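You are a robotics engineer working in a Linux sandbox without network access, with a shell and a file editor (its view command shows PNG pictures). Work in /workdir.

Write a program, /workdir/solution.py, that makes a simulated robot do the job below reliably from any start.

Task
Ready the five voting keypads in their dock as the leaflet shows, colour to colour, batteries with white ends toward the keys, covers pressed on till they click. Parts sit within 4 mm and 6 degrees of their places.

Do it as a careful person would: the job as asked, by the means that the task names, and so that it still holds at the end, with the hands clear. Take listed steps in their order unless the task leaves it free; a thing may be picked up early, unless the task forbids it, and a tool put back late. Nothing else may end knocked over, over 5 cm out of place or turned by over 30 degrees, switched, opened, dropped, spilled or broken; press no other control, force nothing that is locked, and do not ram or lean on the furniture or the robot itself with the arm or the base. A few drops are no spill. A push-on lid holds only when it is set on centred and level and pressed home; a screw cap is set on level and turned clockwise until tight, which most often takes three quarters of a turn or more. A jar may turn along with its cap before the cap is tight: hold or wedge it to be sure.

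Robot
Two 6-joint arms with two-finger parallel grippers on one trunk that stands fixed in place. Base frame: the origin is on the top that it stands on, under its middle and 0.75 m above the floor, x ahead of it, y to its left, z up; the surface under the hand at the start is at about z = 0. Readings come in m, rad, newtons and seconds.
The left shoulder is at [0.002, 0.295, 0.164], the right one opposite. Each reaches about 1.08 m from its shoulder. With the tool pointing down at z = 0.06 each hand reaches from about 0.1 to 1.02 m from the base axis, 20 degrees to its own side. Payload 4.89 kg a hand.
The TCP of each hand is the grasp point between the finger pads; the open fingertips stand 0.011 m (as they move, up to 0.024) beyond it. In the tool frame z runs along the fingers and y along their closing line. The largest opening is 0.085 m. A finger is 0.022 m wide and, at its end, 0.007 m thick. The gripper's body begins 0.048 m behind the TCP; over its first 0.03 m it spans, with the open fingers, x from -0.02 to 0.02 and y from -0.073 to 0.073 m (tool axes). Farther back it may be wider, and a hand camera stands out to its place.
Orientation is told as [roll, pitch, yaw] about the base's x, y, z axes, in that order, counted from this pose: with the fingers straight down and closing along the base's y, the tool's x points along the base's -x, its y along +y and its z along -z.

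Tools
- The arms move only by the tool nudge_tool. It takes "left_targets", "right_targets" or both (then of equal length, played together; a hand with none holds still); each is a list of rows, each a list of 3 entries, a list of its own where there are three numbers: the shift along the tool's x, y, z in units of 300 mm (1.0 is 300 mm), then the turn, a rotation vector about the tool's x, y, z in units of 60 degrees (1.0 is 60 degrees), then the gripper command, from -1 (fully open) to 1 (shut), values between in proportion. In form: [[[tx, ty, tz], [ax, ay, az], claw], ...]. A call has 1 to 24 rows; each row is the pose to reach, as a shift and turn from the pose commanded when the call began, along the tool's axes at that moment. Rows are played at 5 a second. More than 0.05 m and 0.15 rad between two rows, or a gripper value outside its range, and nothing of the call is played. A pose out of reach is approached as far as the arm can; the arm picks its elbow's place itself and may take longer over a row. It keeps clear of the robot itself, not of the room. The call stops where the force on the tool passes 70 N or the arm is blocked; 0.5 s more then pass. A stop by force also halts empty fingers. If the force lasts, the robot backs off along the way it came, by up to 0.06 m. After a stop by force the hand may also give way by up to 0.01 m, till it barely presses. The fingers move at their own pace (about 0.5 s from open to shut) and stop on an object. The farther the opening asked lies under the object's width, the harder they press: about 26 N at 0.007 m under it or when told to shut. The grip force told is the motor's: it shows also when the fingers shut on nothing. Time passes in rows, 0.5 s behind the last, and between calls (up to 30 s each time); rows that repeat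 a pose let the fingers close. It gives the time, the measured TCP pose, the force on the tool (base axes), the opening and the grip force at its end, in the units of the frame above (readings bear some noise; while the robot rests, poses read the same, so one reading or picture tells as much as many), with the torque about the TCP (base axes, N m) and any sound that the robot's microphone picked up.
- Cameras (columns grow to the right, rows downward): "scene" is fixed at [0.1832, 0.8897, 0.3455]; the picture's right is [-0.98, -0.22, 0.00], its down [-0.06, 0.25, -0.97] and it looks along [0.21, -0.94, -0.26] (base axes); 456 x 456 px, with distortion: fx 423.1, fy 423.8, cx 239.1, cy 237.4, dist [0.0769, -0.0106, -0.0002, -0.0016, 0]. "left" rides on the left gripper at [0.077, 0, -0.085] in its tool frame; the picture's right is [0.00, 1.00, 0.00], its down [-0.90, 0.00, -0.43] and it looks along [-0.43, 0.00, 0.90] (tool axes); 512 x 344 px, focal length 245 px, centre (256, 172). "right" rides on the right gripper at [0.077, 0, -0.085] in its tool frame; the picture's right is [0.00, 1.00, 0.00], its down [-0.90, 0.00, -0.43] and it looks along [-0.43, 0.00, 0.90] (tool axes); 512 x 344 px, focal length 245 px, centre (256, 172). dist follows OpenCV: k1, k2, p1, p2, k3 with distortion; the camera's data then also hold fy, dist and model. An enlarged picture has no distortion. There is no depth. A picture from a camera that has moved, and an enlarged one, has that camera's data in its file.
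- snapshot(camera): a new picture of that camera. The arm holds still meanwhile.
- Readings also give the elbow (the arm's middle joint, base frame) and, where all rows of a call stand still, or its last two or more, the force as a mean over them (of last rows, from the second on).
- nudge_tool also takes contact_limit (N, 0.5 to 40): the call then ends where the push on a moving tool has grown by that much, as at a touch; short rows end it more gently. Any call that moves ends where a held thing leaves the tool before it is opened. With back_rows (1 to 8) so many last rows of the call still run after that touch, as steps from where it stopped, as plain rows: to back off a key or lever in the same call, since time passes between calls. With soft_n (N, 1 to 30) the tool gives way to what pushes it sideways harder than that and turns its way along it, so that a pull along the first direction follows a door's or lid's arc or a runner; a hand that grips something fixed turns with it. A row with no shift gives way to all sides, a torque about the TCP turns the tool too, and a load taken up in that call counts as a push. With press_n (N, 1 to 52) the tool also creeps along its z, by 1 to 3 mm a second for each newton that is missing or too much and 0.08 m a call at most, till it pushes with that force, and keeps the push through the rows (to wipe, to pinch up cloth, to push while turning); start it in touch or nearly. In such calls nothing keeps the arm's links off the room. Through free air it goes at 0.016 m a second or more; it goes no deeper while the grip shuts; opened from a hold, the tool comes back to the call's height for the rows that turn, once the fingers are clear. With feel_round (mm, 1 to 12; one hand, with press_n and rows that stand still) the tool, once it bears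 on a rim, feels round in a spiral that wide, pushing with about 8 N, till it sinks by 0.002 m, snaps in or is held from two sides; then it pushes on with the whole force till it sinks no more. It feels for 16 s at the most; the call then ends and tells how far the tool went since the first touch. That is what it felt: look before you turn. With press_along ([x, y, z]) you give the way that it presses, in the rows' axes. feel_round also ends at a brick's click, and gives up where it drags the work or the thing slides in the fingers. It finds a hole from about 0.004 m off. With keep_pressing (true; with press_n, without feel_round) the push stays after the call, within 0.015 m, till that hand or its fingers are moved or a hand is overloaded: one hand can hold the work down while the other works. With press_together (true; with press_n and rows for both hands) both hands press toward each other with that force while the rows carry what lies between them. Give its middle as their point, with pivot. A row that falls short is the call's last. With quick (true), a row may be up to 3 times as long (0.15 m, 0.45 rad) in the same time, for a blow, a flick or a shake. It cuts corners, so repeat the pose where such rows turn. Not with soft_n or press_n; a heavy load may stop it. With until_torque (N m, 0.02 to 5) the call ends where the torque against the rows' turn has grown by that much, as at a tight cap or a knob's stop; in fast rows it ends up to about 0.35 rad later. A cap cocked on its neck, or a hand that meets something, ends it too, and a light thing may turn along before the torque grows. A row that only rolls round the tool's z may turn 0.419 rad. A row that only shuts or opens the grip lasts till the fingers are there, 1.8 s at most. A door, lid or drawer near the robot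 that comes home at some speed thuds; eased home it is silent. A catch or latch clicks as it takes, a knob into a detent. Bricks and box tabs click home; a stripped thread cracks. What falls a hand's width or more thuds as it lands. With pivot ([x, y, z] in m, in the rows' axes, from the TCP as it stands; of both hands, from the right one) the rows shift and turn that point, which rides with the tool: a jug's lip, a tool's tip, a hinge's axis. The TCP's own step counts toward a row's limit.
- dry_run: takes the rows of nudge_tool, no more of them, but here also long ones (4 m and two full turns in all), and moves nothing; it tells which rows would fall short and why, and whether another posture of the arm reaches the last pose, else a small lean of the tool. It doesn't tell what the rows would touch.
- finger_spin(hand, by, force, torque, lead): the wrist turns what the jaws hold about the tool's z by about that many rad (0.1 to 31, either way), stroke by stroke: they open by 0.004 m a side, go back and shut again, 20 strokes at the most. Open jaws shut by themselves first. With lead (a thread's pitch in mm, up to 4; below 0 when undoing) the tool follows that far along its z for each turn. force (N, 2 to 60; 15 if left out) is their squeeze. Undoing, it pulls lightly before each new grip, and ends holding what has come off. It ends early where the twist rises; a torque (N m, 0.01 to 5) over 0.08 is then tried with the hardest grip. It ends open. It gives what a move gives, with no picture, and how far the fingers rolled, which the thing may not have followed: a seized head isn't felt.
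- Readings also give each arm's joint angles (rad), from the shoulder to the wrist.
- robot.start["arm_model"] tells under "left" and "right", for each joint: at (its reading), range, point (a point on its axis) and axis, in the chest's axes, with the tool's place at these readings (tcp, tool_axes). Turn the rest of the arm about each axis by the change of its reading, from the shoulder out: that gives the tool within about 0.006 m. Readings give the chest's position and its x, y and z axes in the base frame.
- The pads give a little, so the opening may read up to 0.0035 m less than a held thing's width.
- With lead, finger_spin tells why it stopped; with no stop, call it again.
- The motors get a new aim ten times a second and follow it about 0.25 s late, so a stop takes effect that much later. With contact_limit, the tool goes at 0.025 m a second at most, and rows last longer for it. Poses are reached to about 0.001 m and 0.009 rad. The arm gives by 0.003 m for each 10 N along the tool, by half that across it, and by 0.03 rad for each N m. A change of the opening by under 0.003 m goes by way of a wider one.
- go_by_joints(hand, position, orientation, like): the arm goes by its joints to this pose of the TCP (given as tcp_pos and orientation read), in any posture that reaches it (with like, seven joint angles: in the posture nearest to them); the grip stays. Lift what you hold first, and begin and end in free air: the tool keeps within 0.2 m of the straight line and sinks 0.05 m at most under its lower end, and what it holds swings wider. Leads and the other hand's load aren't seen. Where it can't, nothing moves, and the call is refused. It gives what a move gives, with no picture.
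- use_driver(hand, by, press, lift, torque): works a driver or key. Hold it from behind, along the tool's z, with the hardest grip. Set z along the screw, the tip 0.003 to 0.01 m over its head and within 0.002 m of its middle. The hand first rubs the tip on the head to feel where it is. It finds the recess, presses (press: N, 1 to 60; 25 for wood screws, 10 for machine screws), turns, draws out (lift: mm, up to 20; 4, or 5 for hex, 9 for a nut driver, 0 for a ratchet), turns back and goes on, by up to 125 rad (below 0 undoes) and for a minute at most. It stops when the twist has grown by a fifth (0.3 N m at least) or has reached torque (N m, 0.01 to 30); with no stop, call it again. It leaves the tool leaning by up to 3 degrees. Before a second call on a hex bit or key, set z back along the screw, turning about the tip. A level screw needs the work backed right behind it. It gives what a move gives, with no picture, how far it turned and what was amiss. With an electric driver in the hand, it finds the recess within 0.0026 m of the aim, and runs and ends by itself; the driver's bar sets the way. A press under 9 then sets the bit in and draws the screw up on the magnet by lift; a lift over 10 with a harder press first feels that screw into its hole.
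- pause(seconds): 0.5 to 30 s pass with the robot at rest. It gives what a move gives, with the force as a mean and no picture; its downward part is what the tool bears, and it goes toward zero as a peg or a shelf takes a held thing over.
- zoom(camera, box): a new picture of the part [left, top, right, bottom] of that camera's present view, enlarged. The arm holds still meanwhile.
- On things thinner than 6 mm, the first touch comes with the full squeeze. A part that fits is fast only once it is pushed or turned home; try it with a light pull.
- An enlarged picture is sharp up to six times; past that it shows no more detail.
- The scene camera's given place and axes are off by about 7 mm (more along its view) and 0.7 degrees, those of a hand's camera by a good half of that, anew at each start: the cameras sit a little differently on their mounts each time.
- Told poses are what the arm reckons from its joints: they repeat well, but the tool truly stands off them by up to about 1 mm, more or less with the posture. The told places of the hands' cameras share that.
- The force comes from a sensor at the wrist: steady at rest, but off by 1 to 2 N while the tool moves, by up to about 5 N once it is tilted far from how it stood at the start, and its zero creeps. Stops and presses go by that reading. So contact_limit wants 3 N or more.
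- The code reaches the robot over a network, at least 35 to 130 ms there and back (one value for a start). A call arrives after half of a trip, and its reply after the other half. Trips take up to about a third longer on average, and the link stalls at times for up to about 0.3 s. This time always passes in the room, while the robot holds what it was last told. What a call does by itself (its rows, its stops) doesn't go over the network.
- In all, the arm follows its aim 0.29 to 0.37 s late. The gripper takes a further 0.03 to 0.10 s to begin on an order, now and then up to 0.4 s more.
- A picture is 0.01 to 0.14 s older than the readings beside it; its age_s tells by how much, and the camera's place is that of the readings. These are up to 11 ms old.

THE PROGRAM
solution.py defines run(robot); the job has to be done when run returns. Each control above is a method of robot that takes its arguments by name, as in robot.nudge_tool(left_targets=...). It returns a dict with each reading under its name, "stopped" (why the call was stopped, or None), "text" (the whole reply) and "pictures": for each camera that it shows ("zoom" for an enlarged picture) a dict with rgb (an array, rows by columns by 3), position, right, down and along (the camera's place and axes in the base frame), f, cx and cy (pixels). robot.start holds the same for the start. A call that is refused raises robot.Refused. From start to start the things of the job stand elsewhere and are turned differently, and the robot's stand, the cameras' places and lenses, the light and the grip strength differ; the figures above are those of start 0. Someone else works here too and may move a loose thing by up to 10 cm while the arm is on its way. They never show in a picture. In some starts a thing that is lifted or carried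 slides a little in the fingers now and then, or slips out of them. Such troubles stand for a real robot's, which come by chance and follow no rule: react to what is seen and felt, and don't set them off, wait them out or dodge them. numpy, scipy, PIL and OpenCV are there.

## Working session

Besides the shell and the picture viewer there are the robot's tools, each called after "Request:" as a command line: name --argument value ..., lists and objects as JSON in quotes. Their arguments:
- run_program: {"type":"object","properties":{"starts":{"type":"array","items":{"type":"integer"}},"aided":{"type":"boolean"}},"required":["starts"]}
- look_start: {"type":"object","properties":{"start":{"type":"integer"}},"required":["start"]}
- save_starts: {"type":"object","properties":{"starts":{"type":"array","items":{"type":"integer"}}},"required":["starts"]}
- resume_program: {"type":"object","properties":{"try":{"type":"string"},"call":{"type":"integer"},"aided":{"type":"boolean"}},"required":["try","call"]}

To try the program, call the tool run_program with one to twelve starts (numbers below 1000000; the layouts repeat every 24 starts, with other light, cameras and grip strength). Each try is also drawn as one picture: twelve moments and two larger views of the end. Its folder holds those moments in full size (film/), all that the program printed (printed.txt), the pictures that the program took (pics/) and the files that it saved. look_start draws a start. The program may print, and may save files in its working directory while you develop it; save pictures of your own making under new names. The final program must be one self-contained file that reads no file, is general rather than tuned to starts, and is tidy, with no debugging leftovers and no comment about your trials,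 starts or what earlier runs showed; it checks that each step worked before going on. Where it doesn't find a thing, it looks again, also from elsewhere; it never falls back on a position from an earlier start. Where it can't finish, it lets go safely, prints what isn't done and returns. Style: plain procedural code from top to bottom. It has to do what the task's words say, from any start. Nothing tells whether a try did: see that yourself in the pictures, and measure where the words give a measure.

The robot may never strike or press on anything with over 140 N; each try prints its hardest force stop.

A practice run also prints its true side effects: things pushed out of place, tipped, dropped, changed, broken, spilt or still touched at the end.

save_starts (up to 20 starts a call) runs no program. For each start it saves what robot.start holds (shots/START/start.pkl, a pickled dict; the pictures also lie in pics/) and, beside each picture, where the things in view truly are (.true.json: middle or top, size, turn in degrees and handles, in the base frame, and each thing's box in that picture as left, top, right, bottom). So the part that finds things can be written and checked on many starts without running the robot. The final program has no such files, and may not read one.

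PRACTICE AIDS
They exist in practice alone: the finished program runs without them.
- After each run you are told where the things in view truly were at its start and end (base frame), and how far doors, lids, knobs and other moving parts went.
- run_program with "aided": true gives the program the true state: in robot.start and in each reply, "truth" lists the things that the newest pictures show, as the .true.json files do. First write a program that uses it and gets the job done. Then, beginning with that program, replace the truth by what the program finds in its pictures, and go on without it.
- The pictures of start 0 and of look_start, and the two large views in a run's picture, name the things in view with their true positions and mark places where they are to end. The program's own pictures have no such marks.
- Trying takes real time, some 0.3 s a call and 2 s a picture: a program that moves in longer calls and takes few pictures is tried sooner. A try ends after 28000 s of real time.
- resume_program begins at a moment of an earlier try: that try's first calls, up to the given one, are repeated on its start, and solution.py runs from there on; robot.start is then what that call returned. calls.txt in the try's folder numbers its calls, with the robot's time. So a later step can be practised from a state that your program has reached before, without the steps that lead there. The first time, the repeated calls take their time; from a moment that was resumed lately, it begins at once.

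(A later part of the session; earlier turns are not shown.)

```bash
cd /workdir && ls && wc -l src/*.py dev/*.py
```

```text
dev
mk.sh
mont.py
pics
runs
shots
show.py
solution.py
src
start0
tmp
tools_layout.py
tools_montage.py
   33 src/a_head.py
   56 src/b_geom.py
  372 src/c_vision.py
  343 src/d_arms.py
  240 src/e_survey.py
  174 src/f_pick.py
  139 src/g_place.py
   78 src/z_run.py
   34 dev/base0.py
   23 dev/e1.py
   39 dev/e2.py
   43 dev/e3.py
   27 dev/e4.py
   19 dev/e5.py
   51 dev/e6.py
   17 dev/e7.py
   29 dev/logger.py
   67 dev/meas.py
   42 dev/off.py
   17 dev/t1.py
   24 dev/t2.py
   26 dev/trace.py
 1893 total
```

```bash
cd /workdir && cat src/a_head.py src/b_geom.py src/c_vision.py
```

```text
"""Ready five voting keypads in their dock: keypads, then batteries, then covers.

Lengths are in metres, angles in radians, poses are 4 x 4 matrices in the base frame.
A part's frame has its origin under its middle, x along its length and z up; x points
to a keypad's display, to a battery's white end, and from the dock's tags to its far side.
"""
from itertools import product
from types import SimpleNamespace

import cv2
import numpy as np
from scipy.optimize import least_squares, linprog
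from scipy.spatial.transform import Rotation

MM = 0.001

# ---------------------------------------------------------------- the things

COLOURS = ("red", "yellow", "green", "blue", "orange")
# Middle of the hue, its half range (degrees), and the saturations at which blobs are cut out.
HUES = {"red": (-2, 13, (0.6, 0.45, 0.3)), "orange": (22, 10, (0.65, 0.52, 0.4)),
        "yellow": (51, 10, (0.72, 0.58, 0.44)), "green": (135, 28, (0.5, 0.35, 0.22)),
        "blue": (224, 15, (0.6, 0.45, 0.33)), "teal": (181, 13, (0.58, 0.42, 0.3))}
SIZE = {"keypad": np.array([136, 50, 26]) * MM, "cover": np.array([64, 50, 10.3]) * MM,
        "battery": np.array([50, 14, 14]) * MM, "dock": np.array([170, 370, 18]) * MM}
BAY_Y = {colour: (2 - i) * 74 * MM for i, colour in enumerate(COLOURS)}
TAG_X, BAY_X, BAY_FLOOR = -73.9 * MM, 7 * MM, 8.5 * MM
WELL_X, WELL_FLOOR, SLOT_Y = -34 * MM, 4.5 * MM, 9.4 * MM
SHOULDER_Z, NECK_Z = 15.5 * MM, 19.7 * MM
WHITE_FROM, BATTERY_R = 11.7 * MM, 7 * MM
BOARD_Z = 8 * MM
BOARDS = (((0.354, 0.23), 3 * MM), ((0.354, 0.162), 0))  # size, and the height of the pegs on it
SURE = {"keypad": 0.62, "cover": 0.8, "battery": 0.7}  # share of edge points that a right fit explains


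# ---------------------------------------------------------------- geometry

def frame(position=(0, 0, 0), turn=(0, 0, 0)):
    """A pose from a position and a rotation vector."""
    pose = np.eye(4)
    pose[:3, :3] = Rotation.from_rotvec(turn).as_matrix()
    pose[:3, 3] = position
    return pose


def level(x, y, z, yaw):
    return frame((x, y, z), (0, 0, yaw))


def carry(pose, points):
    return np.asarray(points) @ pose[:3, :3].T + pose[:3, 3]


def raised(pose, height):
    return frame((0, 0, height)) @ pose


def yaw_of(pose):
    return np.arctan2(pose[1, 0], pose[0, 0])


def turn_of(pose):
    return Rotation.from_matrix(pose[:3, :3]).as_rotvec()


def offset(a, b):
    """Shift and rotation vector that lead from pose a to pose b, in the axes of a."""
    between = np.linalg.inv(a) @ b
    return np.r_[between[:3, 3], turn_of(between)]


def shifted(pose, step):
    return pose @ frame(step[:3], step[3:])


def wrap(angle):
    return (angle + np.pi) % (2 * np.pi) - np.pi


def box_corners(x0, x1, half_y, z0, z1):
    return np.array([(x, y, z) for x in (x0, x1) for y in (-half_y, half_y) for z in (z0, z1)])


def corners(kind):
    length, width, height = SIZE[kind]
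    if kind == "keypad":
        return np.vstack([box_corners(0, length / 2, width / 2, 0, height),
                          box_corners(-length / 2, 0, width / 2, 0, SHOULDER_Z)])
    return box_corners(-length / 2, length / 2, width / 2, 0, height)


# ---------------------------------------------------------------- pictures

def make_view(picture, pose):
    """A picture with its camera's pose (x right, y down, z ahead) and its colour planes."""
    rgb = cv2.GaussianBlur(picture["rgb"].astype(np.float32), (0, 0), 0.7)
    hue, saturation, value = cv2.split(cv2.cvtColor(cv2.GaussianBlur(rgb, (0, 0), 0.8), cv2.COLOR_RGB2HSV))
    return SimpleNamespace(rgb=rgb, hue=hue, saturation=saturation, value=value, pose=pose, f=picture["f"],
                           centre=np.array([picture["cx"], picture["cy"]]) - 0.5, planes={},
                           hidden=np.zeros(hue.shape, np.uint8))


def project(view, points):
    local = (np.asarray(points) - view.pose[:3, 3]) @ view.pose[:3, :3]
    return local[..., :2] / np.maximum(local[..., 2:], MM) * view.f + view.centre


def on_plane(view, pixels, z):
    rays = np.c_[(pixels - view.centre) / view.f, np.ones(len(pixels))] @ view.pose[:3, :3].T
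    return view.pose[:3, 3] + rays * (z - view.pose[2, 3]) / np.minimum(rays[:, 2:], -0.05)


def pixel_size(view, point):
    return np.linalg.norm(point - view.pose[:3, 3]) / view.f


def in_sight(view, pixels, margin=2):
    rows, columns = view.hue.shape
    u, v = np.round(pixels).astype(int).T
    inside = (u >= margin) & (u < columns - margin) & (v >= margin) & (v < rows - margin)
    return inside & (view.hidden[np.clip(v, 0, rows - 1), np.clip(u, 0, columns - 1)] == 0)


def hide(view, points):
    """Mark the outline of these points as covered."""
    outline = np.clip(project(view, points), -5000, 5000).astype(np.int32)
    cv2.fillConvexPoly(view.hidden, cv2.convexHull(outline), 1)


def plane(view, name):
    """How white each pixel is, or how much it has of the named colour."""
    if name not in view.planes:
        if name == "white":
            view.planes[name] = view.rgb.min(axis=2)
        else:
            tint = cv2.cvtColor(np.float32([[[HUES[name][0] % 360, 1, 1]]]), cv2.COLOR_HSV2RGB)[0, 0]
            tint -= tint.mean()
            view.planes[name] = view.rgb @ (tint / np.linalg.norm(tint))
    return view.planes[name]


def sample(image, pixels):
    pixels = np.float32(pixels).reshape(-1, pixels.shape[-2], 2)
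    return cv2.remap(image, pixels, None, cv2.INTER_CUBIC, borderMode=cv2.BORDER_REPLICATE)


def colour_mask(view, colour, saturation):
    middle, spread, _ = HUES[colour]
    return ((abs((view.hue - middle + 180) % 360 - 180) < spread) & (view.saturation > saturation)
            & (view.value * view.saturation > 9))


def patch_pixels(view, pose, x0, x1, y0, y1, z):
    """Where a grid on a flat patch of a part shows in the picture."""
    grid = [(x, y, z) for x in np.linspace(x0, x1, 9) for y in np.linspace(y0, y1, 7)]
    return project(view, carry(pose, grid))


def patch_values(view, image, pose, *patch):
    pixels = patch_pixels(view, pose, *patch)
    u, v = np.round(pixels[in_sight(view, pixels)]).astype(int).T
    return image[v, u] if len(u) else np.zeros(1)


# ---------------------------------------------------------------- fitting outlines to edges

def rectangle(shade, x0, x1, y0, y1, z, sides="xXyY", hole=False):
    """Points on a rectangle's sides (given in mm), their tangents, and the way into the shade."""
    ends = {"x": ((x0, y0), (x0, y1), (1, 0)), "X": ((x1, y0), (x1, y1), (-1, 0)),
            "y": ((x0, y0), (x1, y0), (0, 1)), "Y": ((x0, y1), (x1, y1), (0, -1))}
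    rows = []
    for start, end, inward in (np.array(ends[side], float) for side in sides):
        length = np.linalg.norm(end - start)
        tangent = (end - start) / length
        for along in np.linspace(2.2, length - 2.2, int(np.clip(length / 3, 3, 16))):
            rows.append([*(start + tangent * along) * MM, z * MM, *tangent, 0, *(-inward if hole else inward), 0])
    return shade, np.array(rows)


def dock_edges():
    return [rectangle(colour, TAG_X / MM - 7.5, TAG_X / MM + 7.5, y / MM - 25, y / MM + 25, 18.2)
            for colour, y in BAY_Y.items()]


def bay_edges():
    return [rectangle("white", BAY_X / MM - 68.8, BAY_X / MM + 68.8, y / MM - 25.8, y / MM + 25.8, 18, hole=True)
            for y in BAY_Y.values()]


def keypad_edges(colour):
    edges = [rectangle("white", x, x + 9.4, y, y + 16, 26.5) for x in (6.3, 20.7, 35.1) for y in (-18, 2)]
    return edges + [rectangle("white", 49.5, 62.5, -18, 18, 26.5), rectangle(colour, 0, 67.6, -24.6, 24.6, 25.7, "XyY"),
                    rectangle(colour, -60.2, -7.8, -17.4, 17.4, NECK_Z / MM, hole=True),
                    rectangle(colour, -67.8, 0, -24.8, 24.8, SHOULDER_Z / MM, "xyY")]


def cover_edges(colour):
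    return [rectangle(colour, -31.8, 31.8, -24.8, 24.8, SIZE["cover"][2] / MM)]


def battery_edges(eye):
    """The teal sleeve's outline as it shows from eye, a point in the battery's frame."""
    axis = np.array([0, 0, BATTERY_R])
    sight = (eye - axis)[1:]
    facing, half = np.arctan2(sight[1], sight[0]), np.arccos(BATTERY_R / np.linalg.norm(sight))
    rows = []
    for angle in (facing - half, facing + half):
        out = np.array([0, np.cos(angle), np.sin(angle)])
        rows += [[*(axis + out * BATTERY_R + (x, 0, 0)), 1, 0, 0, *-out] for x in np.linspace(-22, 9.5, 14) * MM]
    foot = facing + (np.pi if eye[0] < -25 * MM else 0)
    for x, radius, middle, inward in ((WHITE_FROM, BATTERY_R, facing, -1), (-24.8 * MM, 6.6 * MM, foot, 1)):
        for angle in middle + np.linspace(-0.8, 0.8, 10):
            out = np.array([0, np.cos(angle), np.sin(angle)])
            rows.append([*(axis + out * radius + (x, 0, 0)), 0, -out[2], out[1], inward, 0, 0])
    return [("teal", np.array(rows))]


def edges_of(kind, colour, view, pose):
    if kind == "battery":
        return battery_edges(carry(np.linalg.inv(pose), view.pose[:3, 3]))
    if kind == "keypad":
        return keypad_edges(colour)
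    if kind == "cover":
        return cover_edges(colour)
    return dock_edges() + (bay_edges() if kind == "empty dock" else [])


def match_edges(view, pose, edges, reach):
    """Seek each edge point up to reach from where the pose puts it.

    Returns the points that were found, their pixels, their normals, and how many were in sight.
    """
    radius = max(reach / pixel_size(view, pose[:3, 3]), 1.8)
    steps = np.arange(-radius - 1.5, radius + 1.6, 0.5)
    found, looked = [np.zeros((0, 7))], 0
    for shade, rows in edges:
        points = rows[:, :3]
        pixels = project(view, carry(pose, points))
        tangent = project(view, carry(pose, points + rows[:, 3:6] * 0.1 * MM)) - pixels
        inward = project(view, carry(pose, points + rows[:, 6:9] * 0.1 * MM)) - pixels
        tangent /= np.linalg.norm(tangent, axis=1, keepdims=True) + 1e-12
        normal = tangent[:, ::-1] * (1, -1)
        normal *= np.where((normal * inward).sum(axis=1, keepdims=True) < 0, -1, 1)
        line = pixels[:, None] + normal[:, None] * steps[:, None]
        profile = np.mean([sample(plane(view, shade), line + tangent[:, None] * k) for k in (-1.5, 0, 1.5)], axis=0)
        rise, at = profile[:, 2:] - profile[:, :-2], steps[1:-1]
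        peaks = (rise[:, 1:-1] >= rise[:, :-2]) & (rise[:, 1:-1] > rise[:, 2:])
        score = np.where(peaks, rise[:, 1:-1], 0) * np.exp(-0.5 * (at[1:-1] / radius) ** 2)
        best, each = score.argmax(axis=1) + 1, np.arange(len(points))
        before, peak, after = (rise[each, best + k] for k in (-1, 0, 1))
        place = at[best] + 0.25 * (before - after) / np.minimum(before - 2 * peak + after, -1e-6)
        seen = in_sight(view, pixels, 4)
        good = seen & (score.max(axis=1) > 1.2)
        found.append(np.c_[points, pixels + normal * place[:, None], normal][good])
        looked += seen.sum()
    found = np.vstack(found)
    return found[:, :3], found[:, 3:5], found[:, 5:], looked


def edge_gaps(view, pose, match):
    """How far each found edge lies from the model's, in pixels."""
    points, pixels, normals, _ = match
    return ((project(view, carry(pose, points)) - pixels) * normals).sum(axis=1)


def robust_gaps(views, pose, matches, scales):
    """All gaps in units of their scale, with the wide ones toned down."""
    gaps = np.concatenate([edge_gaps(view, pose, match) / scale for view, match, scale in zip(views, matches, scales)])
    return np.sign(gaps) * np.sqrt(np.log1p(gaps ** 2))


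def agreement(view, pose, match):
    """The share of the edge points in sight that lie on an edge of the picture."""
    near = max(0.35 * MM / pixel_size(view, pose[:3, 3]), 0.8)
    return (abs(edge_gaps(view, pose, match)) < near).sum() / max(match[3], 25)


def fit_pose(views, kind, colour, guess, slack, reach=3 * MM):
    """Refine a thing's pose on the edges in views; returns it with its worst agreement.

    slack tells how far the guess may be off, along and about the thing's own axes.
    """
    pivot = guess @ frame((0, 0, SIZE[kind.split()[-1]][2] / 2))
    back = np.linalg.inv(pivot) @ guess
    slack, step, pose = np.asarray(slack), np.zeros(6), guess
    for share in (1, 0.7, 0.4, 0.25, 0.15):
        matches = [match_edges(view, pose, edges_of(kind, colour, view, pose), reach * share) for view in views]
        scales = [max(0.25 * reach * share / pixel_size(view, pose[:3, 3]), 0.5) for view in views]

        def misfit(trial):
            return np.r_[robust_gaps(views, shifted(pivot, trial * slack) @ back, matches, scales), trial]

        step = least_squares(misfit, step, method="lm", max_nfev=120).x
        pose = shifted(pivot, step * slack) @ back
    return pose, min(agreement(view, pose, match) for view, match in zip(views, matches))


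# ---------------------------------------------------------------- finding things

def blobs(view, colour):
    """Outlines of the patches of a colour that lie wholly in sight, from bold to pale cuts."""
    for saturation in HUES[colour][2]:
        mask = colour_mask(view, colour, saturation).astype(np.uint8)
        mask = cv2.morphologyEx(mask, cv2.MORPH_CLOSE, np.ones((3, 3), np.uint8))
        mask = cv2.morphologyEx(mask, cv2.MORPH_OPEN, np.ones((3, 3), np.uint8))
        for contour in cv2.findContours(mask, cv2.RETR_EXTERNAL, cv2.CHAIN_APPROX_NONE)[0]:
            if len(contour) > 30 and in_sight(view, contour[:, 0], 1).mean() > 0.97:
                yield cv2.convexHull(contour)[:, 0].astype(float)


def ground_rectangle(view, outline, z):
    """Middle, length, width and heading of the rectangle round an outline laid onto height z."""
    middle, (length, width), degrees = cv2.minAreaRect(np.float32(on_plane(view, outline, z)[:, :2]))
    if length < width:
        length, width, degrees = width, length, degrees + 90
    return np.array(middle), length, width, np.radians(degrees)


def fit_outline(view, outline, points, guess):
    """Slide and turn a solid until its silhouette matches an outline; returns pose and misfit."""
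    angles = np.linspace(0, 2 * np.pi, 24, endpoint=False)
    ways = np.array([np.cos(angles), np.sin(angles)])
    extent = (outline @ ways).max(axis=0) + 0.5
    scale = pixel_size(view, guess[:3, 3]) / MM

    def pose_at(step):
        return guess @ level(*step[:3] * MM, step[3] / 50)

    def misfit(step):
        return np.r_[((project(view, carry(pose_at(step), points)) @ ways).max(axis=0) - extent) * scale, step[2] / 3]

    best = least_squares(misfit, np.zeros(4), method="lm", max_nfev=60)
    return pose_at(best.x), np.sqrt(np.mean(best.fun ** 2)) * MM


def whiteness(view, pose, *patch):
    return np.mean(patch_values(view, plane(view, "white"), pose, *np.array(patch) * MM))


def guess_battery(view, outline):
    middle, length, width, yaw = ground_rectangle(view, outline, 0.011)
    if not (0.029 < length < 0.052 and 0.009 < width < 0.021):
        return []
    return [level(*middle, 0.004, yaw + flip) @ frame((6.6 * MM, 0, 0)) for flip in (0, np.pi)]


def guess_box(view, outline):
    """Kind and rough pose of a keypad or cover with this outline, if it is one."""
    middle, length, width, yaw = ground_rectangle(view, outline, 0.015)
    if 0.115 < length < 0.18 and 0.04 < width < 0.09:
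        poses = [level(*middle, 0.003, yaw + flip) for flip in (0, np.pi)]
        kind, poses = "keypad", [max(poses, key=lambda pose: whiteness(view, pose, 10, 60, -15, 15, 26))]
    elif 0.052 < length < 0.09 and 0.04 < width < 0.075:
        kind, poses = "cover", [level(*middle, 0.003, yaw + flip) for flip in (0, np.pi / 2)]
    else:
        return None, None
    pose, misfit = min((fit_outline(view, outline, corners(kind), pose) for pose in poses), key=lambda fit: fit[1])
    return (kind, pose) if misfit < 3.5 * MM else (None, None)


def white_end_shows(view, pose):
    """How much more the +x end of a battery looks like a white cap than the ground behind it."""
    white = plane(view, "white")

    def capped(middle):
        cap, left, right = (np.median(patch_values(view, white, pose, *np.array([middle - 3, middle + 3, *rest]) * MM))
                            for rest in ((-2.5, 2.5, 13.5), (8, 9.5, 7), (-9.5, -8, 7)))
        return (2 * cap - min(left, right)) / (np.median(white) + 10)

    return capped(17.5) - capped(-31)


def resting(kind, pose):
    """How a thing at this place lies on what is under it, and whether it straddles an edge."""
    flat = level(*carry(pose, (0, 0, SIZE[kind][2] / 2))[:2], 0, yaw_of(pose))
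    half_x, half_y, height = SIZE[kind] / (2, 2, 1)
    across = [0] if kind == "battery" else np.linspace(-half_y, half_y, 13)
    base = np.array([(x, y, 0) for x in np.linspace(-half_x, half_x, 33) for y in across])
    prisms = supports()
    ground = np.where(level_gaps(carry(flat, base), prisms) < 0, prisms[:, 6:], 0).max(axis=0)
    if np.ptp(ground) == 0:
        return raised(flat, ground[0]), False
    weight_x = 8 * MM if kind == "keypad" else 0
    slopes = (-0.35, 0.35), (0, 0) if kind == "battery" else (-0.35, 0.35)
    z, rise_x, rise_y = linprog((1, weight_x, 0), -np.c_[np.ones(len(base)), base[:, :2]], -ground,
                                bounds=((0, None), *slopes)).x
    return flat @ frame((0, 0, z + height / 2), (rise_y, -rise_x, 0)) @ frame((0, 0, -height / 2)), True


def fit_lying(view, kind, colour, pose):
    """Fit a loose thing to a view, taking its height and slope from what it lies on."""
    for reach in (4 * MM, 2 * MM):
        middle = carry(pose, (0, 0, SIZE[kind][2] / 2))
        pose, straddles = resting(kind, pose)
        sight = middle - view.pose[:3, 3]
        pose[:2, 3] += sight[:2] / sight[2] * (pose[2, 3] + SIZE[kind][2] / 2 - middle[2])
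        rise, slope = (1.2 * MM, 0.05) if straddles else (0.5 * MM, 0.015)
        slack = (4 * MM, 4 * MM, 1e-4, 1e-4, slope, 0.15) if kind == "battery" else (4 * MM, 4 * MM, rise, slope, slope, 0.1)
        pose, quality = fit_pose([view], kind, colour, pose, slack, reach)
    return SimpleNamespace(kind=kind, colour=colour, pose=pose, quality=quality, seated=False)


def things_in(view):
    """All keypads, covers and batteries that lie wholly in the view."""
    things = []
    for colour in HUES:
        for outline in blobs(view, colour):
            if any(thing.colour == colour and thing.quality > 0.7 and cv2.pointPolygonTest(
                    np.float32(outline), project(view, thing.pose[:3, 3]).tolist(), True) > -3 for thing in things):
                continue
            if colour == "teal":
                kind, poses = "battery", guess_battery(view, outline)
                pose = max(poses, key=lambda pose: white_end_shows(view, pose), default=None)
            else:
                kind, pose = guess_box(view, outline)
            if pose is not None:
                things.append(fit_lying(view, kind, colour, pose))
    return distinct([thing for thing in things if thing.quality > 0.5])


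def overlap(a, b):
    """Whether two sightings of one colour take up the same place."""
    apart = 0.013 if a.kind == "battery" else 0.05
    return a.colour == b.colour and np.linalg.norm(a.pose[:2, 3] - b.pose[:2, 3]) < apart


def distinct(things):
    """Of several sightings of one thing, keep the best. Half a keypad can pass for a cover."""
    kept = []
    for thing in sorted(things, key=lambda thing: (thing.kind != "keypad", -thing.quality)):
        if not any(overlap(thing, other) or (thing.kind != "battery" and name_of(thing) == name_of(other))
                   for other in kept):
            kept.append(thing)
    return kept


def name_of(thing):
    return "battery" if thing.kind == "battery" else f"{thing.colour} {thing.kind}"


def dock_in(views):
    """The dock's rough pose from the row of its colour tags, or None."""
    tags = []
    for view in views:
        for colour in COLOURS:
            for outline in blobs(view, colour):
                middle, length, width, yaw = ground_rectangle(view, outline, SIZE["dock"][2])
                if 0.042 < length < 0.058 and 0.007 < width < 0.021:
                    tags.append((colour, middle, yaw))
    best, best_count = None, 2
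    for first, second in ((a, b) for a in tags for b in tags if BAY_Y[a[0]] > BAY_Y[b[0]]):
        across = first[1] - second[1]
        if abs(np.linalg.norm(across) - BAY_Y[first[0]] + BAY_Y[second[0]]) > 0.01:
            continue
        pose = level(*first[1], 0, np.arctan2(-across[0], across[1])) @ frame((-TAG_X, -BAY_Y[first[0]], 0))
        count = len({colour for colour, middle, yaw in tags if abs(np.cos(yaw - yaw_of(pose))) < 0.25
                     and np.linalg.norm(carry(pose, (TAG_X, BAY_Y[colour], 0))[:2] - middle) < 0.009})
        count += np.linalg.norm(across) * (count > 2)
        if count > best_count:
            best, best_count = pose, count
    return best
```

```bash
cd /workdir && cat src/d_arms.py
```

```text
# ---------------------------------------------------------------- arms

DOWN = np.diag([-1.0, 1.0, -1.0, 1.0])
SHOULDER_HEIGHT, SIDE_STEP, WRIST, HAND = 0.164, 0.134, 0.1, 0.242
WIDEST, SHUT = 0.085, 0.0
PARKED = np.array([0.42, 2.25, 0.4, 0, 0, 0])

world = SimpleNamespace()


class Setback(Exception):
    """A step did not come off."""


def reading(arm, name):
    return np.array(world.reply[f"{arm.name}_{name}"])


def tool_pose(arm):
    turn = Rotation.from_euler("xyz", reading(arm, "orientation")).as_rotvec()
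    return frame(reading(arm, "tcp_pos"), turn) @ DOWN


def camera_anchor(arm, picture):
    """The camera's told axes, set at the told TCP. The true camera is fixed to this frame."""
    axes = np.array([picture["right"], picture["down"], picture["along"]]).T
    return frame(reading(arm, "tcp_pos"), Rotation.from_matrix(axes).as_rotvec())


def make_arm(name, side):
    picture = world.robot.start["pictures"][name]
    arm = SimpleNamespace(name=name, side=side, opening=WIDEST, load=None, snapped=False,
                          foot=np.array(world.robot.start["arm_model"][name]["point"][0][:2]))
    arm.aim, arm.lens = tool_pose(arm), {key: picture[key] for key in ("f", "cx", "cy")}
    anchor = camera_anchor(arm, picture)
    arm.eye = frame(carry(np.linalg.inv(anchor), picture["position"]))
    arm.mount = np.linalg.inv(arm.aim) @ anchor @ arm.eye
    arm.picture_size = np.array(picture["rgb"].shape[1::-1])
    return arm


def heading(arm, distance, bearing):
    return bearing + arm.side * np.arcsin(SIDE_STEP / max(distance, SIDE_STEP))


def station_of(arm, tool):
    """The wrist's distance and bearing from the arm's foot, and the tool's height, lean and spin."""
    x, y = (tool[:3, 3] - HAND * tool[:3, 2])[:2] - arm.foot
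    distance, bearing = np.hypot(x, y), np.arctan2(y, x)
    local = level(0, 0, 0, -heading(arm, distance, bearing)) @ tool @ DOWN
    lean = np.cross((0, 0, 1), local[:3, 2]) / np.sinc(np.arccos(min(local[2, 2], 1)) / np.pi)
    return np.array([distance, bearing, tool[2, 3], *lean[:2], yaw_of(frame(turn=-lean) @ local)])


def tool_at(arm, station):
    distance, bearing, z, lean_x, lean_y, spin = station
    tool = level(0, 0, z, heading(arm, distance, bearing)) @ frame(turn=(lean_x, lean_y, 0))
    tool = tool @ level(0, 0, 0, spin) @ DOWN
    tool[:2, 3] = arm.foot + distance * np.array([np.cos(bearing), np.sin(bearing)]) + HAND * tool[:2, 2]
    return tool


def within_reach(arm, tool):
    distance, _, z, _, pitch, spin = station_of(arm, tool)
    out = np.sqrt(max(distance ** 2 - SIDE_STEP ** 2, 0)) - WRIST * np.cos(pitch)
    up = z - HAND * tool[2, 2] + WRIST * np.sin(pitch) - SHOULDER_HEIGHT
    return out > 0.075 and 0.14 < np.hypot(out, up) < 0.785 and abs(spin) < 2.97


def tip_length(opening):
    """How far the fingertips stand beyond the TCP."""
    return np.interp(opening, np.array([17, 34, 51, 68, 85]) * MM, np.array([24.2, 23.1, 20.9, 16.9, 10.8]) * MM)


def hand_shape(opening):
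    """Balls (x, y, z, radius) in the tool frame that outline fingers, gripper and camera."""
    fingers = [(x, side * (opening / 2 + out * MM), tip_length(opening) - up * MM, 0)
               for x in np.linspace(-11, 11, 5) * MM for side in (-1, 1)
               for out, up in ((0, 0), (7, 0), (7.5, 14), (10, 26), (24, 42))]
    body = [(0, -0.05, -0.07, 0.027), (0, 0.05, -0.07, 0.027), (0.077, 0, -0.098, 0.028), (-0.05, 0, -0.13, 0.02)]
    return np.array(fingers + body + [(0, 0, z, 0.045) for z in (-0.095, -0.15, -0.2, -0.26)])


# ---------------------------------------------------------------- obstacles

def prism(pose, half_x, half_y, top, radius=0.0):
    return [pose[0, 3], pose[1, 3], yaw_of(pose), half_x, half_y, radius, top]


TABLE = prism(np.eye(4), 2, 2, 0)


def prisms_of(kind, pose):
    length, width, height = SIZE[kind]
    blocks = [(0, length, width, height)]
    if kind == "keypad":
        blocks = [(length / 4, length / 2, width, height), (-length / 4, length / 2, width, SHOULDER_Z),
                  (WELL_X, 58 * MM, 43.6 * MM, NECK_Z)]
    return [prism(pose @ frame((x, 0, top)), long / 2, wide / 2,
                  carry(pose, box_corners(x - long / 2, x + long / 2, wide / 2, 0, top))[:, 2].max())
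            for x, long, wide, top in blocks]


def obstacles(but=None):
    """All that stands on the table, as upright prisms."""
    things = [thing for thing in world.things if thing is not but]
    return np.array(world.fixtures + world.boards + ([] if world.dock is None else prisms_of("dock", world.dock))
                    + [block for thing in things for block in prisms_of(thing.kind, thing.pose)])


def supports():
    """The prisms that a loose thing can lie on: table, boards, and the dock with what is in it."""
    stacked = prisms_of("dock", world.dock) + [block for thing in world.things if thing.seated
                                               for block in prisms_of(thing.kind, thing.pose)]
    return np.array([TABLE] + [[*board[:6], BOARD_Z] for board in world.boards]
                    + [[*block[:5], -2 * MM, block[6]] for block in stacked])


def shoulders(arm, tool):
    """Prisms round both upper arms, with this arm at tool and the other one parked."""
    prisms = []
    for each in world.arms:
        distance, bearing = station_of(arm, tool)[:2] if each is arm else PARKED[:2] * (1, each.side)
        root = level(*each.foot, 0, heading(each, distance, bearing))
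        prisms.append(prism(root @ frame((0, -each.side * SIDE_STEP, 0)), 0, 0, 0.6, 0.062))
    return np.array(prisms)


def level_gaps(points, prisms):
    """The level distance from each prism's wall to each point; below zero inside."""
    x, y, yaw, half_x, half_y, radius, _ = prisms.T[:, :, None]
    dx, dy = points[:, 0] - x, points[:, 1] - y
    along = abs(dx * np.cos(yaw) + dy * np.sin(yaw)) - half_x
    across = abs(dy * np.cos(yaw) - dx * np.sin(yaw)) - half_y
    return np.hypot(np.maximum(along, 0), np.maximum(across, 0)) + np.minimum(np.maximum(along, across), 0) - radius


def clearance(pose, balls, prisms):
    """The least level gap between balls that ride with a pose and the prisms that reach up to them."""
    points, radii = carry(pose, balls[:, :3]), balls[:, 3]
    return np.where(points[:, 2] - radii < prisms[:, 6:] + MM, level_gaps(points, prisms) - radii, 1).min()


def fits(arm, tool):
    """Whether the arm can hold its tool there without meeting the robot or the leaflet."""
    if not within_reach(arm, tool):
        return False
    body = hand_shape(WIDEST)[-8:]
    return (clearance(tool, body, np.vstack([world.fixtures, shoulders(arm, tool)])) > 6 * MM
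            and not any(arm is other and np.linalg.norm(offset(tool, pose) * (1, 1, 1, 0.05, 0.05, 0.05)) < 3 * MM
                        for other, pose in world.balked))


def moving_shape(arm):
    balls = hand_shape(arm.opening if arm.load is None else arm.load.width)
    if arm.load is None:
        return balls
    points = carry(arm.load.in_hand, corners(arm.load.thing.kind))
    return np.vstack([balls, np.c_[points, np.full(len(points), 5 * MM)]])


# ---------------------------------------------------------------- moving

def rows_to(arm, poses):
    claw = float(np.clip(1 - 2 * arm.opening / WIDEST, -1, 1))
    steps = [offset(arm.aim, pose) for pose in poses]
    return {f"{arm.name}_targets": [[(step[:3] / 0.3).tolist(), (step[3:] / np.radians(60)).tolist(), claw]
                                    for step in steps]}


def play(arm, poses, **options):
    """Send the tool through these poses; returns why it was stopped, or None."""
    for first in range(0, len(poses), 22):
        part = poses[first:first + 22]
        try:
            world.reply = world.robot.nudge_tool(**rows_to(arm, part), **options)
        except world.robot.Refused as refusal:
            raise Setback(str(refusal)) from None
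        arm.snapped |= any(sound in str(world.reply.get("heard")) for sound in ("snap", "click"))
        arm.aim = part[-1].copy()
        if world.reply["stopped"] or "press_n" in options:
            now = tool_pose(arm)
            arm.aim = now if np.linalg.norm(offset(arm.aim, now)[3:]) > 0.02 else frame(now[:3, 3], turn_of(arm.aim))
            return world.reply["stopped"]
    return None


def line(start, goal, step=0.04):
    """Evenly spaced poses on the straight way to goal."""
    way = offset(start, goal)
    count = int(np.ceil(max(np.linalg.norm(way[:3]) / step, np.linalg.norm(way[3:]) / 0.12, 1e-6)))
    return [shifted(start, way * k / count) for k in range(1, count + 1)]


def arc(arm, start, goal, sag, hop):
    """Poses round the arm's foot from start to goal, drawn in by sag and lifted by hop halfway."""
    a, b = station_of(arm, start), station_of(arm, goal)
    poses, last, travelled = [], start, 0
    for share in np.linspace(0, 1, 161)[1:]:
        station = a + (b - a) * share
        station[0] = max(station[0] - sag * np.sin(np.pi * share), min(a[0], b[0], 0.32))
        station[2] += hop * np.sin(np.pi * share)
        pose = tool_at(arm, station)
        way = offset(last, pose)
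        stride = max(np.linalg.norm(way[:3]) / 0.046, np.linalg.norm(way[3:]) / 0.138)
        if travelled + stride > 1:
            poses.append(last)
            travelled = 0
        last, travelled = pose, travelled + stride
    return poses + [goal]


def route(arm, start, goal):
    """A way through free air from start to goal that is clear of the room, or None."""
    balls, prisms = moving_shape(arm), obstacles(arm.load and arm.load.thing)
    a, b = station_of(arm, start), station_of(arm, goal)
    chord = (a[0] + b[0]) / 2 * (1 - np.cos((a[1] - b[1]) / 2))
    needed = min(0.012, clearance(start, balls, prisms) - MM, clearance(goal, balls, prisms) - MM)
    for sag, hop in ((chord, 0), (chord + 0.08, 0), (chord + 0.2, 0), (0, 0), (-0.08, 0), (chord, 0.05),
                     (chord + 0.2, 0.05), (-0.08, 0.1), (chord + 0.1, 0.2), (chord + 0.2, 0.35)):
        poses = arc(arm, start, goal, sag, hop)
        if all(clearance(pose, balls, prisms) > needed and station_of(arm, pose)[0] < 0.9 for pose in poses):
            return poses
    return None


def feasible(arm, poses):
    """Ask the robot whether it can follow these poses without meeting itself."""
    return "every row is in reach" in world.robot.dry_run(**rows_to(arm, poses))["text"]


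def follow(arm, poses, rest=2):
    """Move through free air and come to rest at the last pose."""
    stopped = play(arm, poses + poses[-1:] * rest)
    miss = offset(poses[-1], tool_pose(arm))
    if np.linalg.norm(miss[:3]) > 2.5 * MM or np.linalg.norm(miss[3:]) > 0.016:
        arm.aim = tool_pose(arm)
    if stopped or np.linalg.norm(miss[:3]) > 0.012:
        raise Setback(f"the {arm.name} arm was held up")


def straight(arm, goal, rest=2):
    follow(arm, line(arm.aim, goal), rest)


def travel(arm, goal, rest=2):
    poses = route(arm, arm.aim, goal)
    if poses is None:
        raise Setback(f"the {arm.name} arm has no free way")
    follow(arm, poses, rest)


def home_in(arm, goal, tolerance):
    """Move to goal and take out what friction in the joints leaves of the level error."""
    straight(arm, goal)
    for _ in range(3):
        error = tool_pose(arm)[:2, 3] - goal[:2, 3]
        if np.linalg.norm(error) < tolerance:
            break
        arm.aim = frame((*error * 0.8, 0)) @ arm.aim
        straight(arm, goal, rest=1)


def feel_way(arm, goal, limit):
    """Go slowly to goal, or until the hand touches something; returns how far it stayed short."""
    play(arm, line(arm.aim, goal, 3 * MM) + [goal], contact_limit=limit)
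    return offset(tool_pose(arm), goal)[2]


def press(arm, force, **options):
    play(arm, [arm.aim] * 8, press_n=force, **options)


def set_fingers(arm, opening):
    arm.opening = opening
    play(arm, [arm.aim] * 2)
    return float(reading(arm, "grip_width"))


def park(arm):
    """Swing an arm round to the back, where it leaves the whole table to the other."""
    goal = tool_at(arm, PARKED * (1, arm.side, 1, 1, 1, 1))
    if np.linalg.norm(goal[:3, 3] - arm.aim[:3, 3]) > 0.05:
        station = station_of(arm, arm.aim)
        station[:5] = np.clip(station[0], 0.33, PARKED[0]), station[1], PARKED[2], 0, 0
        station[5] *= 0.7
        travel(arm, tool_at(arm, station), rest=0)
        follow(arm, arc(arm, arm.aim, goal, 0, 0), rest=0)


def take_turn(arm):
    """Only one arm works over the table at a time."""
    for other in world.arms:
        if other is not arm:
            park(other)
    world.busy = arm


# ---------------------------------------------------------------- looking

def look(arm, points=None, box=None):
    """A view from the hand's camera, enlarged to the given points or box."""
    if points is not None:
        wide = SimpleNamespace(pose=tool_pose(arm) @ arm.mount, f=arm.lens["f"],
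                               centre=np.array([arm.lens["cx"], arm.lens["cy"]]))
        pixels = np.clip(project(wide, points), 0, arm.picture_size)
        size = arm.picture_size * np.clip((np.ptp(pixels, axis=0) / arm.picture_size).max(), 0.2, 1)
        corner = np.clip((pixels.min(axis=0) + pixels.max(axis=0) - size) / 2, 0, arm.picture_size - size)
        box = np.r_[corner, corner + size].round().astype(int).tolist()
    if box is None or box[2] - box[0] > 0.95 * arm.picture_size[0]:
        picture = world.robot.snapshot(camera=arm.name)["pictures"][arm.name]
    else:
        picture = world.robot.zoom(camera=arm.name, box=box)["pictures"]["zoom"]
    anchor = camera_anchor(arm, picture)
    view = make_view(picture, anchor @ arm.eye)
    view.arm, view.anchor, view.tool = arm, anchor, tool_pose(arm)
    opening = float(reading(arm, "grip_width"))
    for side in (-1, 1):
        finger = [(x * half * MM, side * (opening / 2 + out * MM), tip_length(opening) - up * MM) for x in (-1, 1)
                  for half, out, up in ((12, -0.3, -1), (12, 8.5, -1), (13, -0.3, 38), (15, 28, 42))]
        knuckle = [(x * 0.021, side * y, z) for x in (-1, 1)
                   for y, z in ((0, -0.05), (opening / 2 + 0.02, -0.01), (0.075, -0.05), (opening / 2, -0.014))]
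        hide(view, carry(view.tool, finger))
        hide(view, carry(view.tool, knuckle))
    return view


def around(kind, pose, margin):
    half_x, half_y, _ = SIZE[kind] / 2 + margin
    return carry(pose, box_corners(-half_x, half_x, half_y, 0, SIZE[kind][2]))


def overlook(arm, spot, distance, attitude):
    """The tool pose, turned like attitude, whose camera sees spot from distance, clear of the fingers."""
    tool = attitude.copy()
    tool[:3, 3] = spot - tool[:3, :3] @ (arm.mount[:3, 3] + distance * np.array([-0.16, 0, 0.987]))
    return tool


def pointing_down(yaw, pitch=0.0):
    return level(0, 0, 0, yaw) @ frame(turn=(0, pitch, 0)) @ DOWN
```

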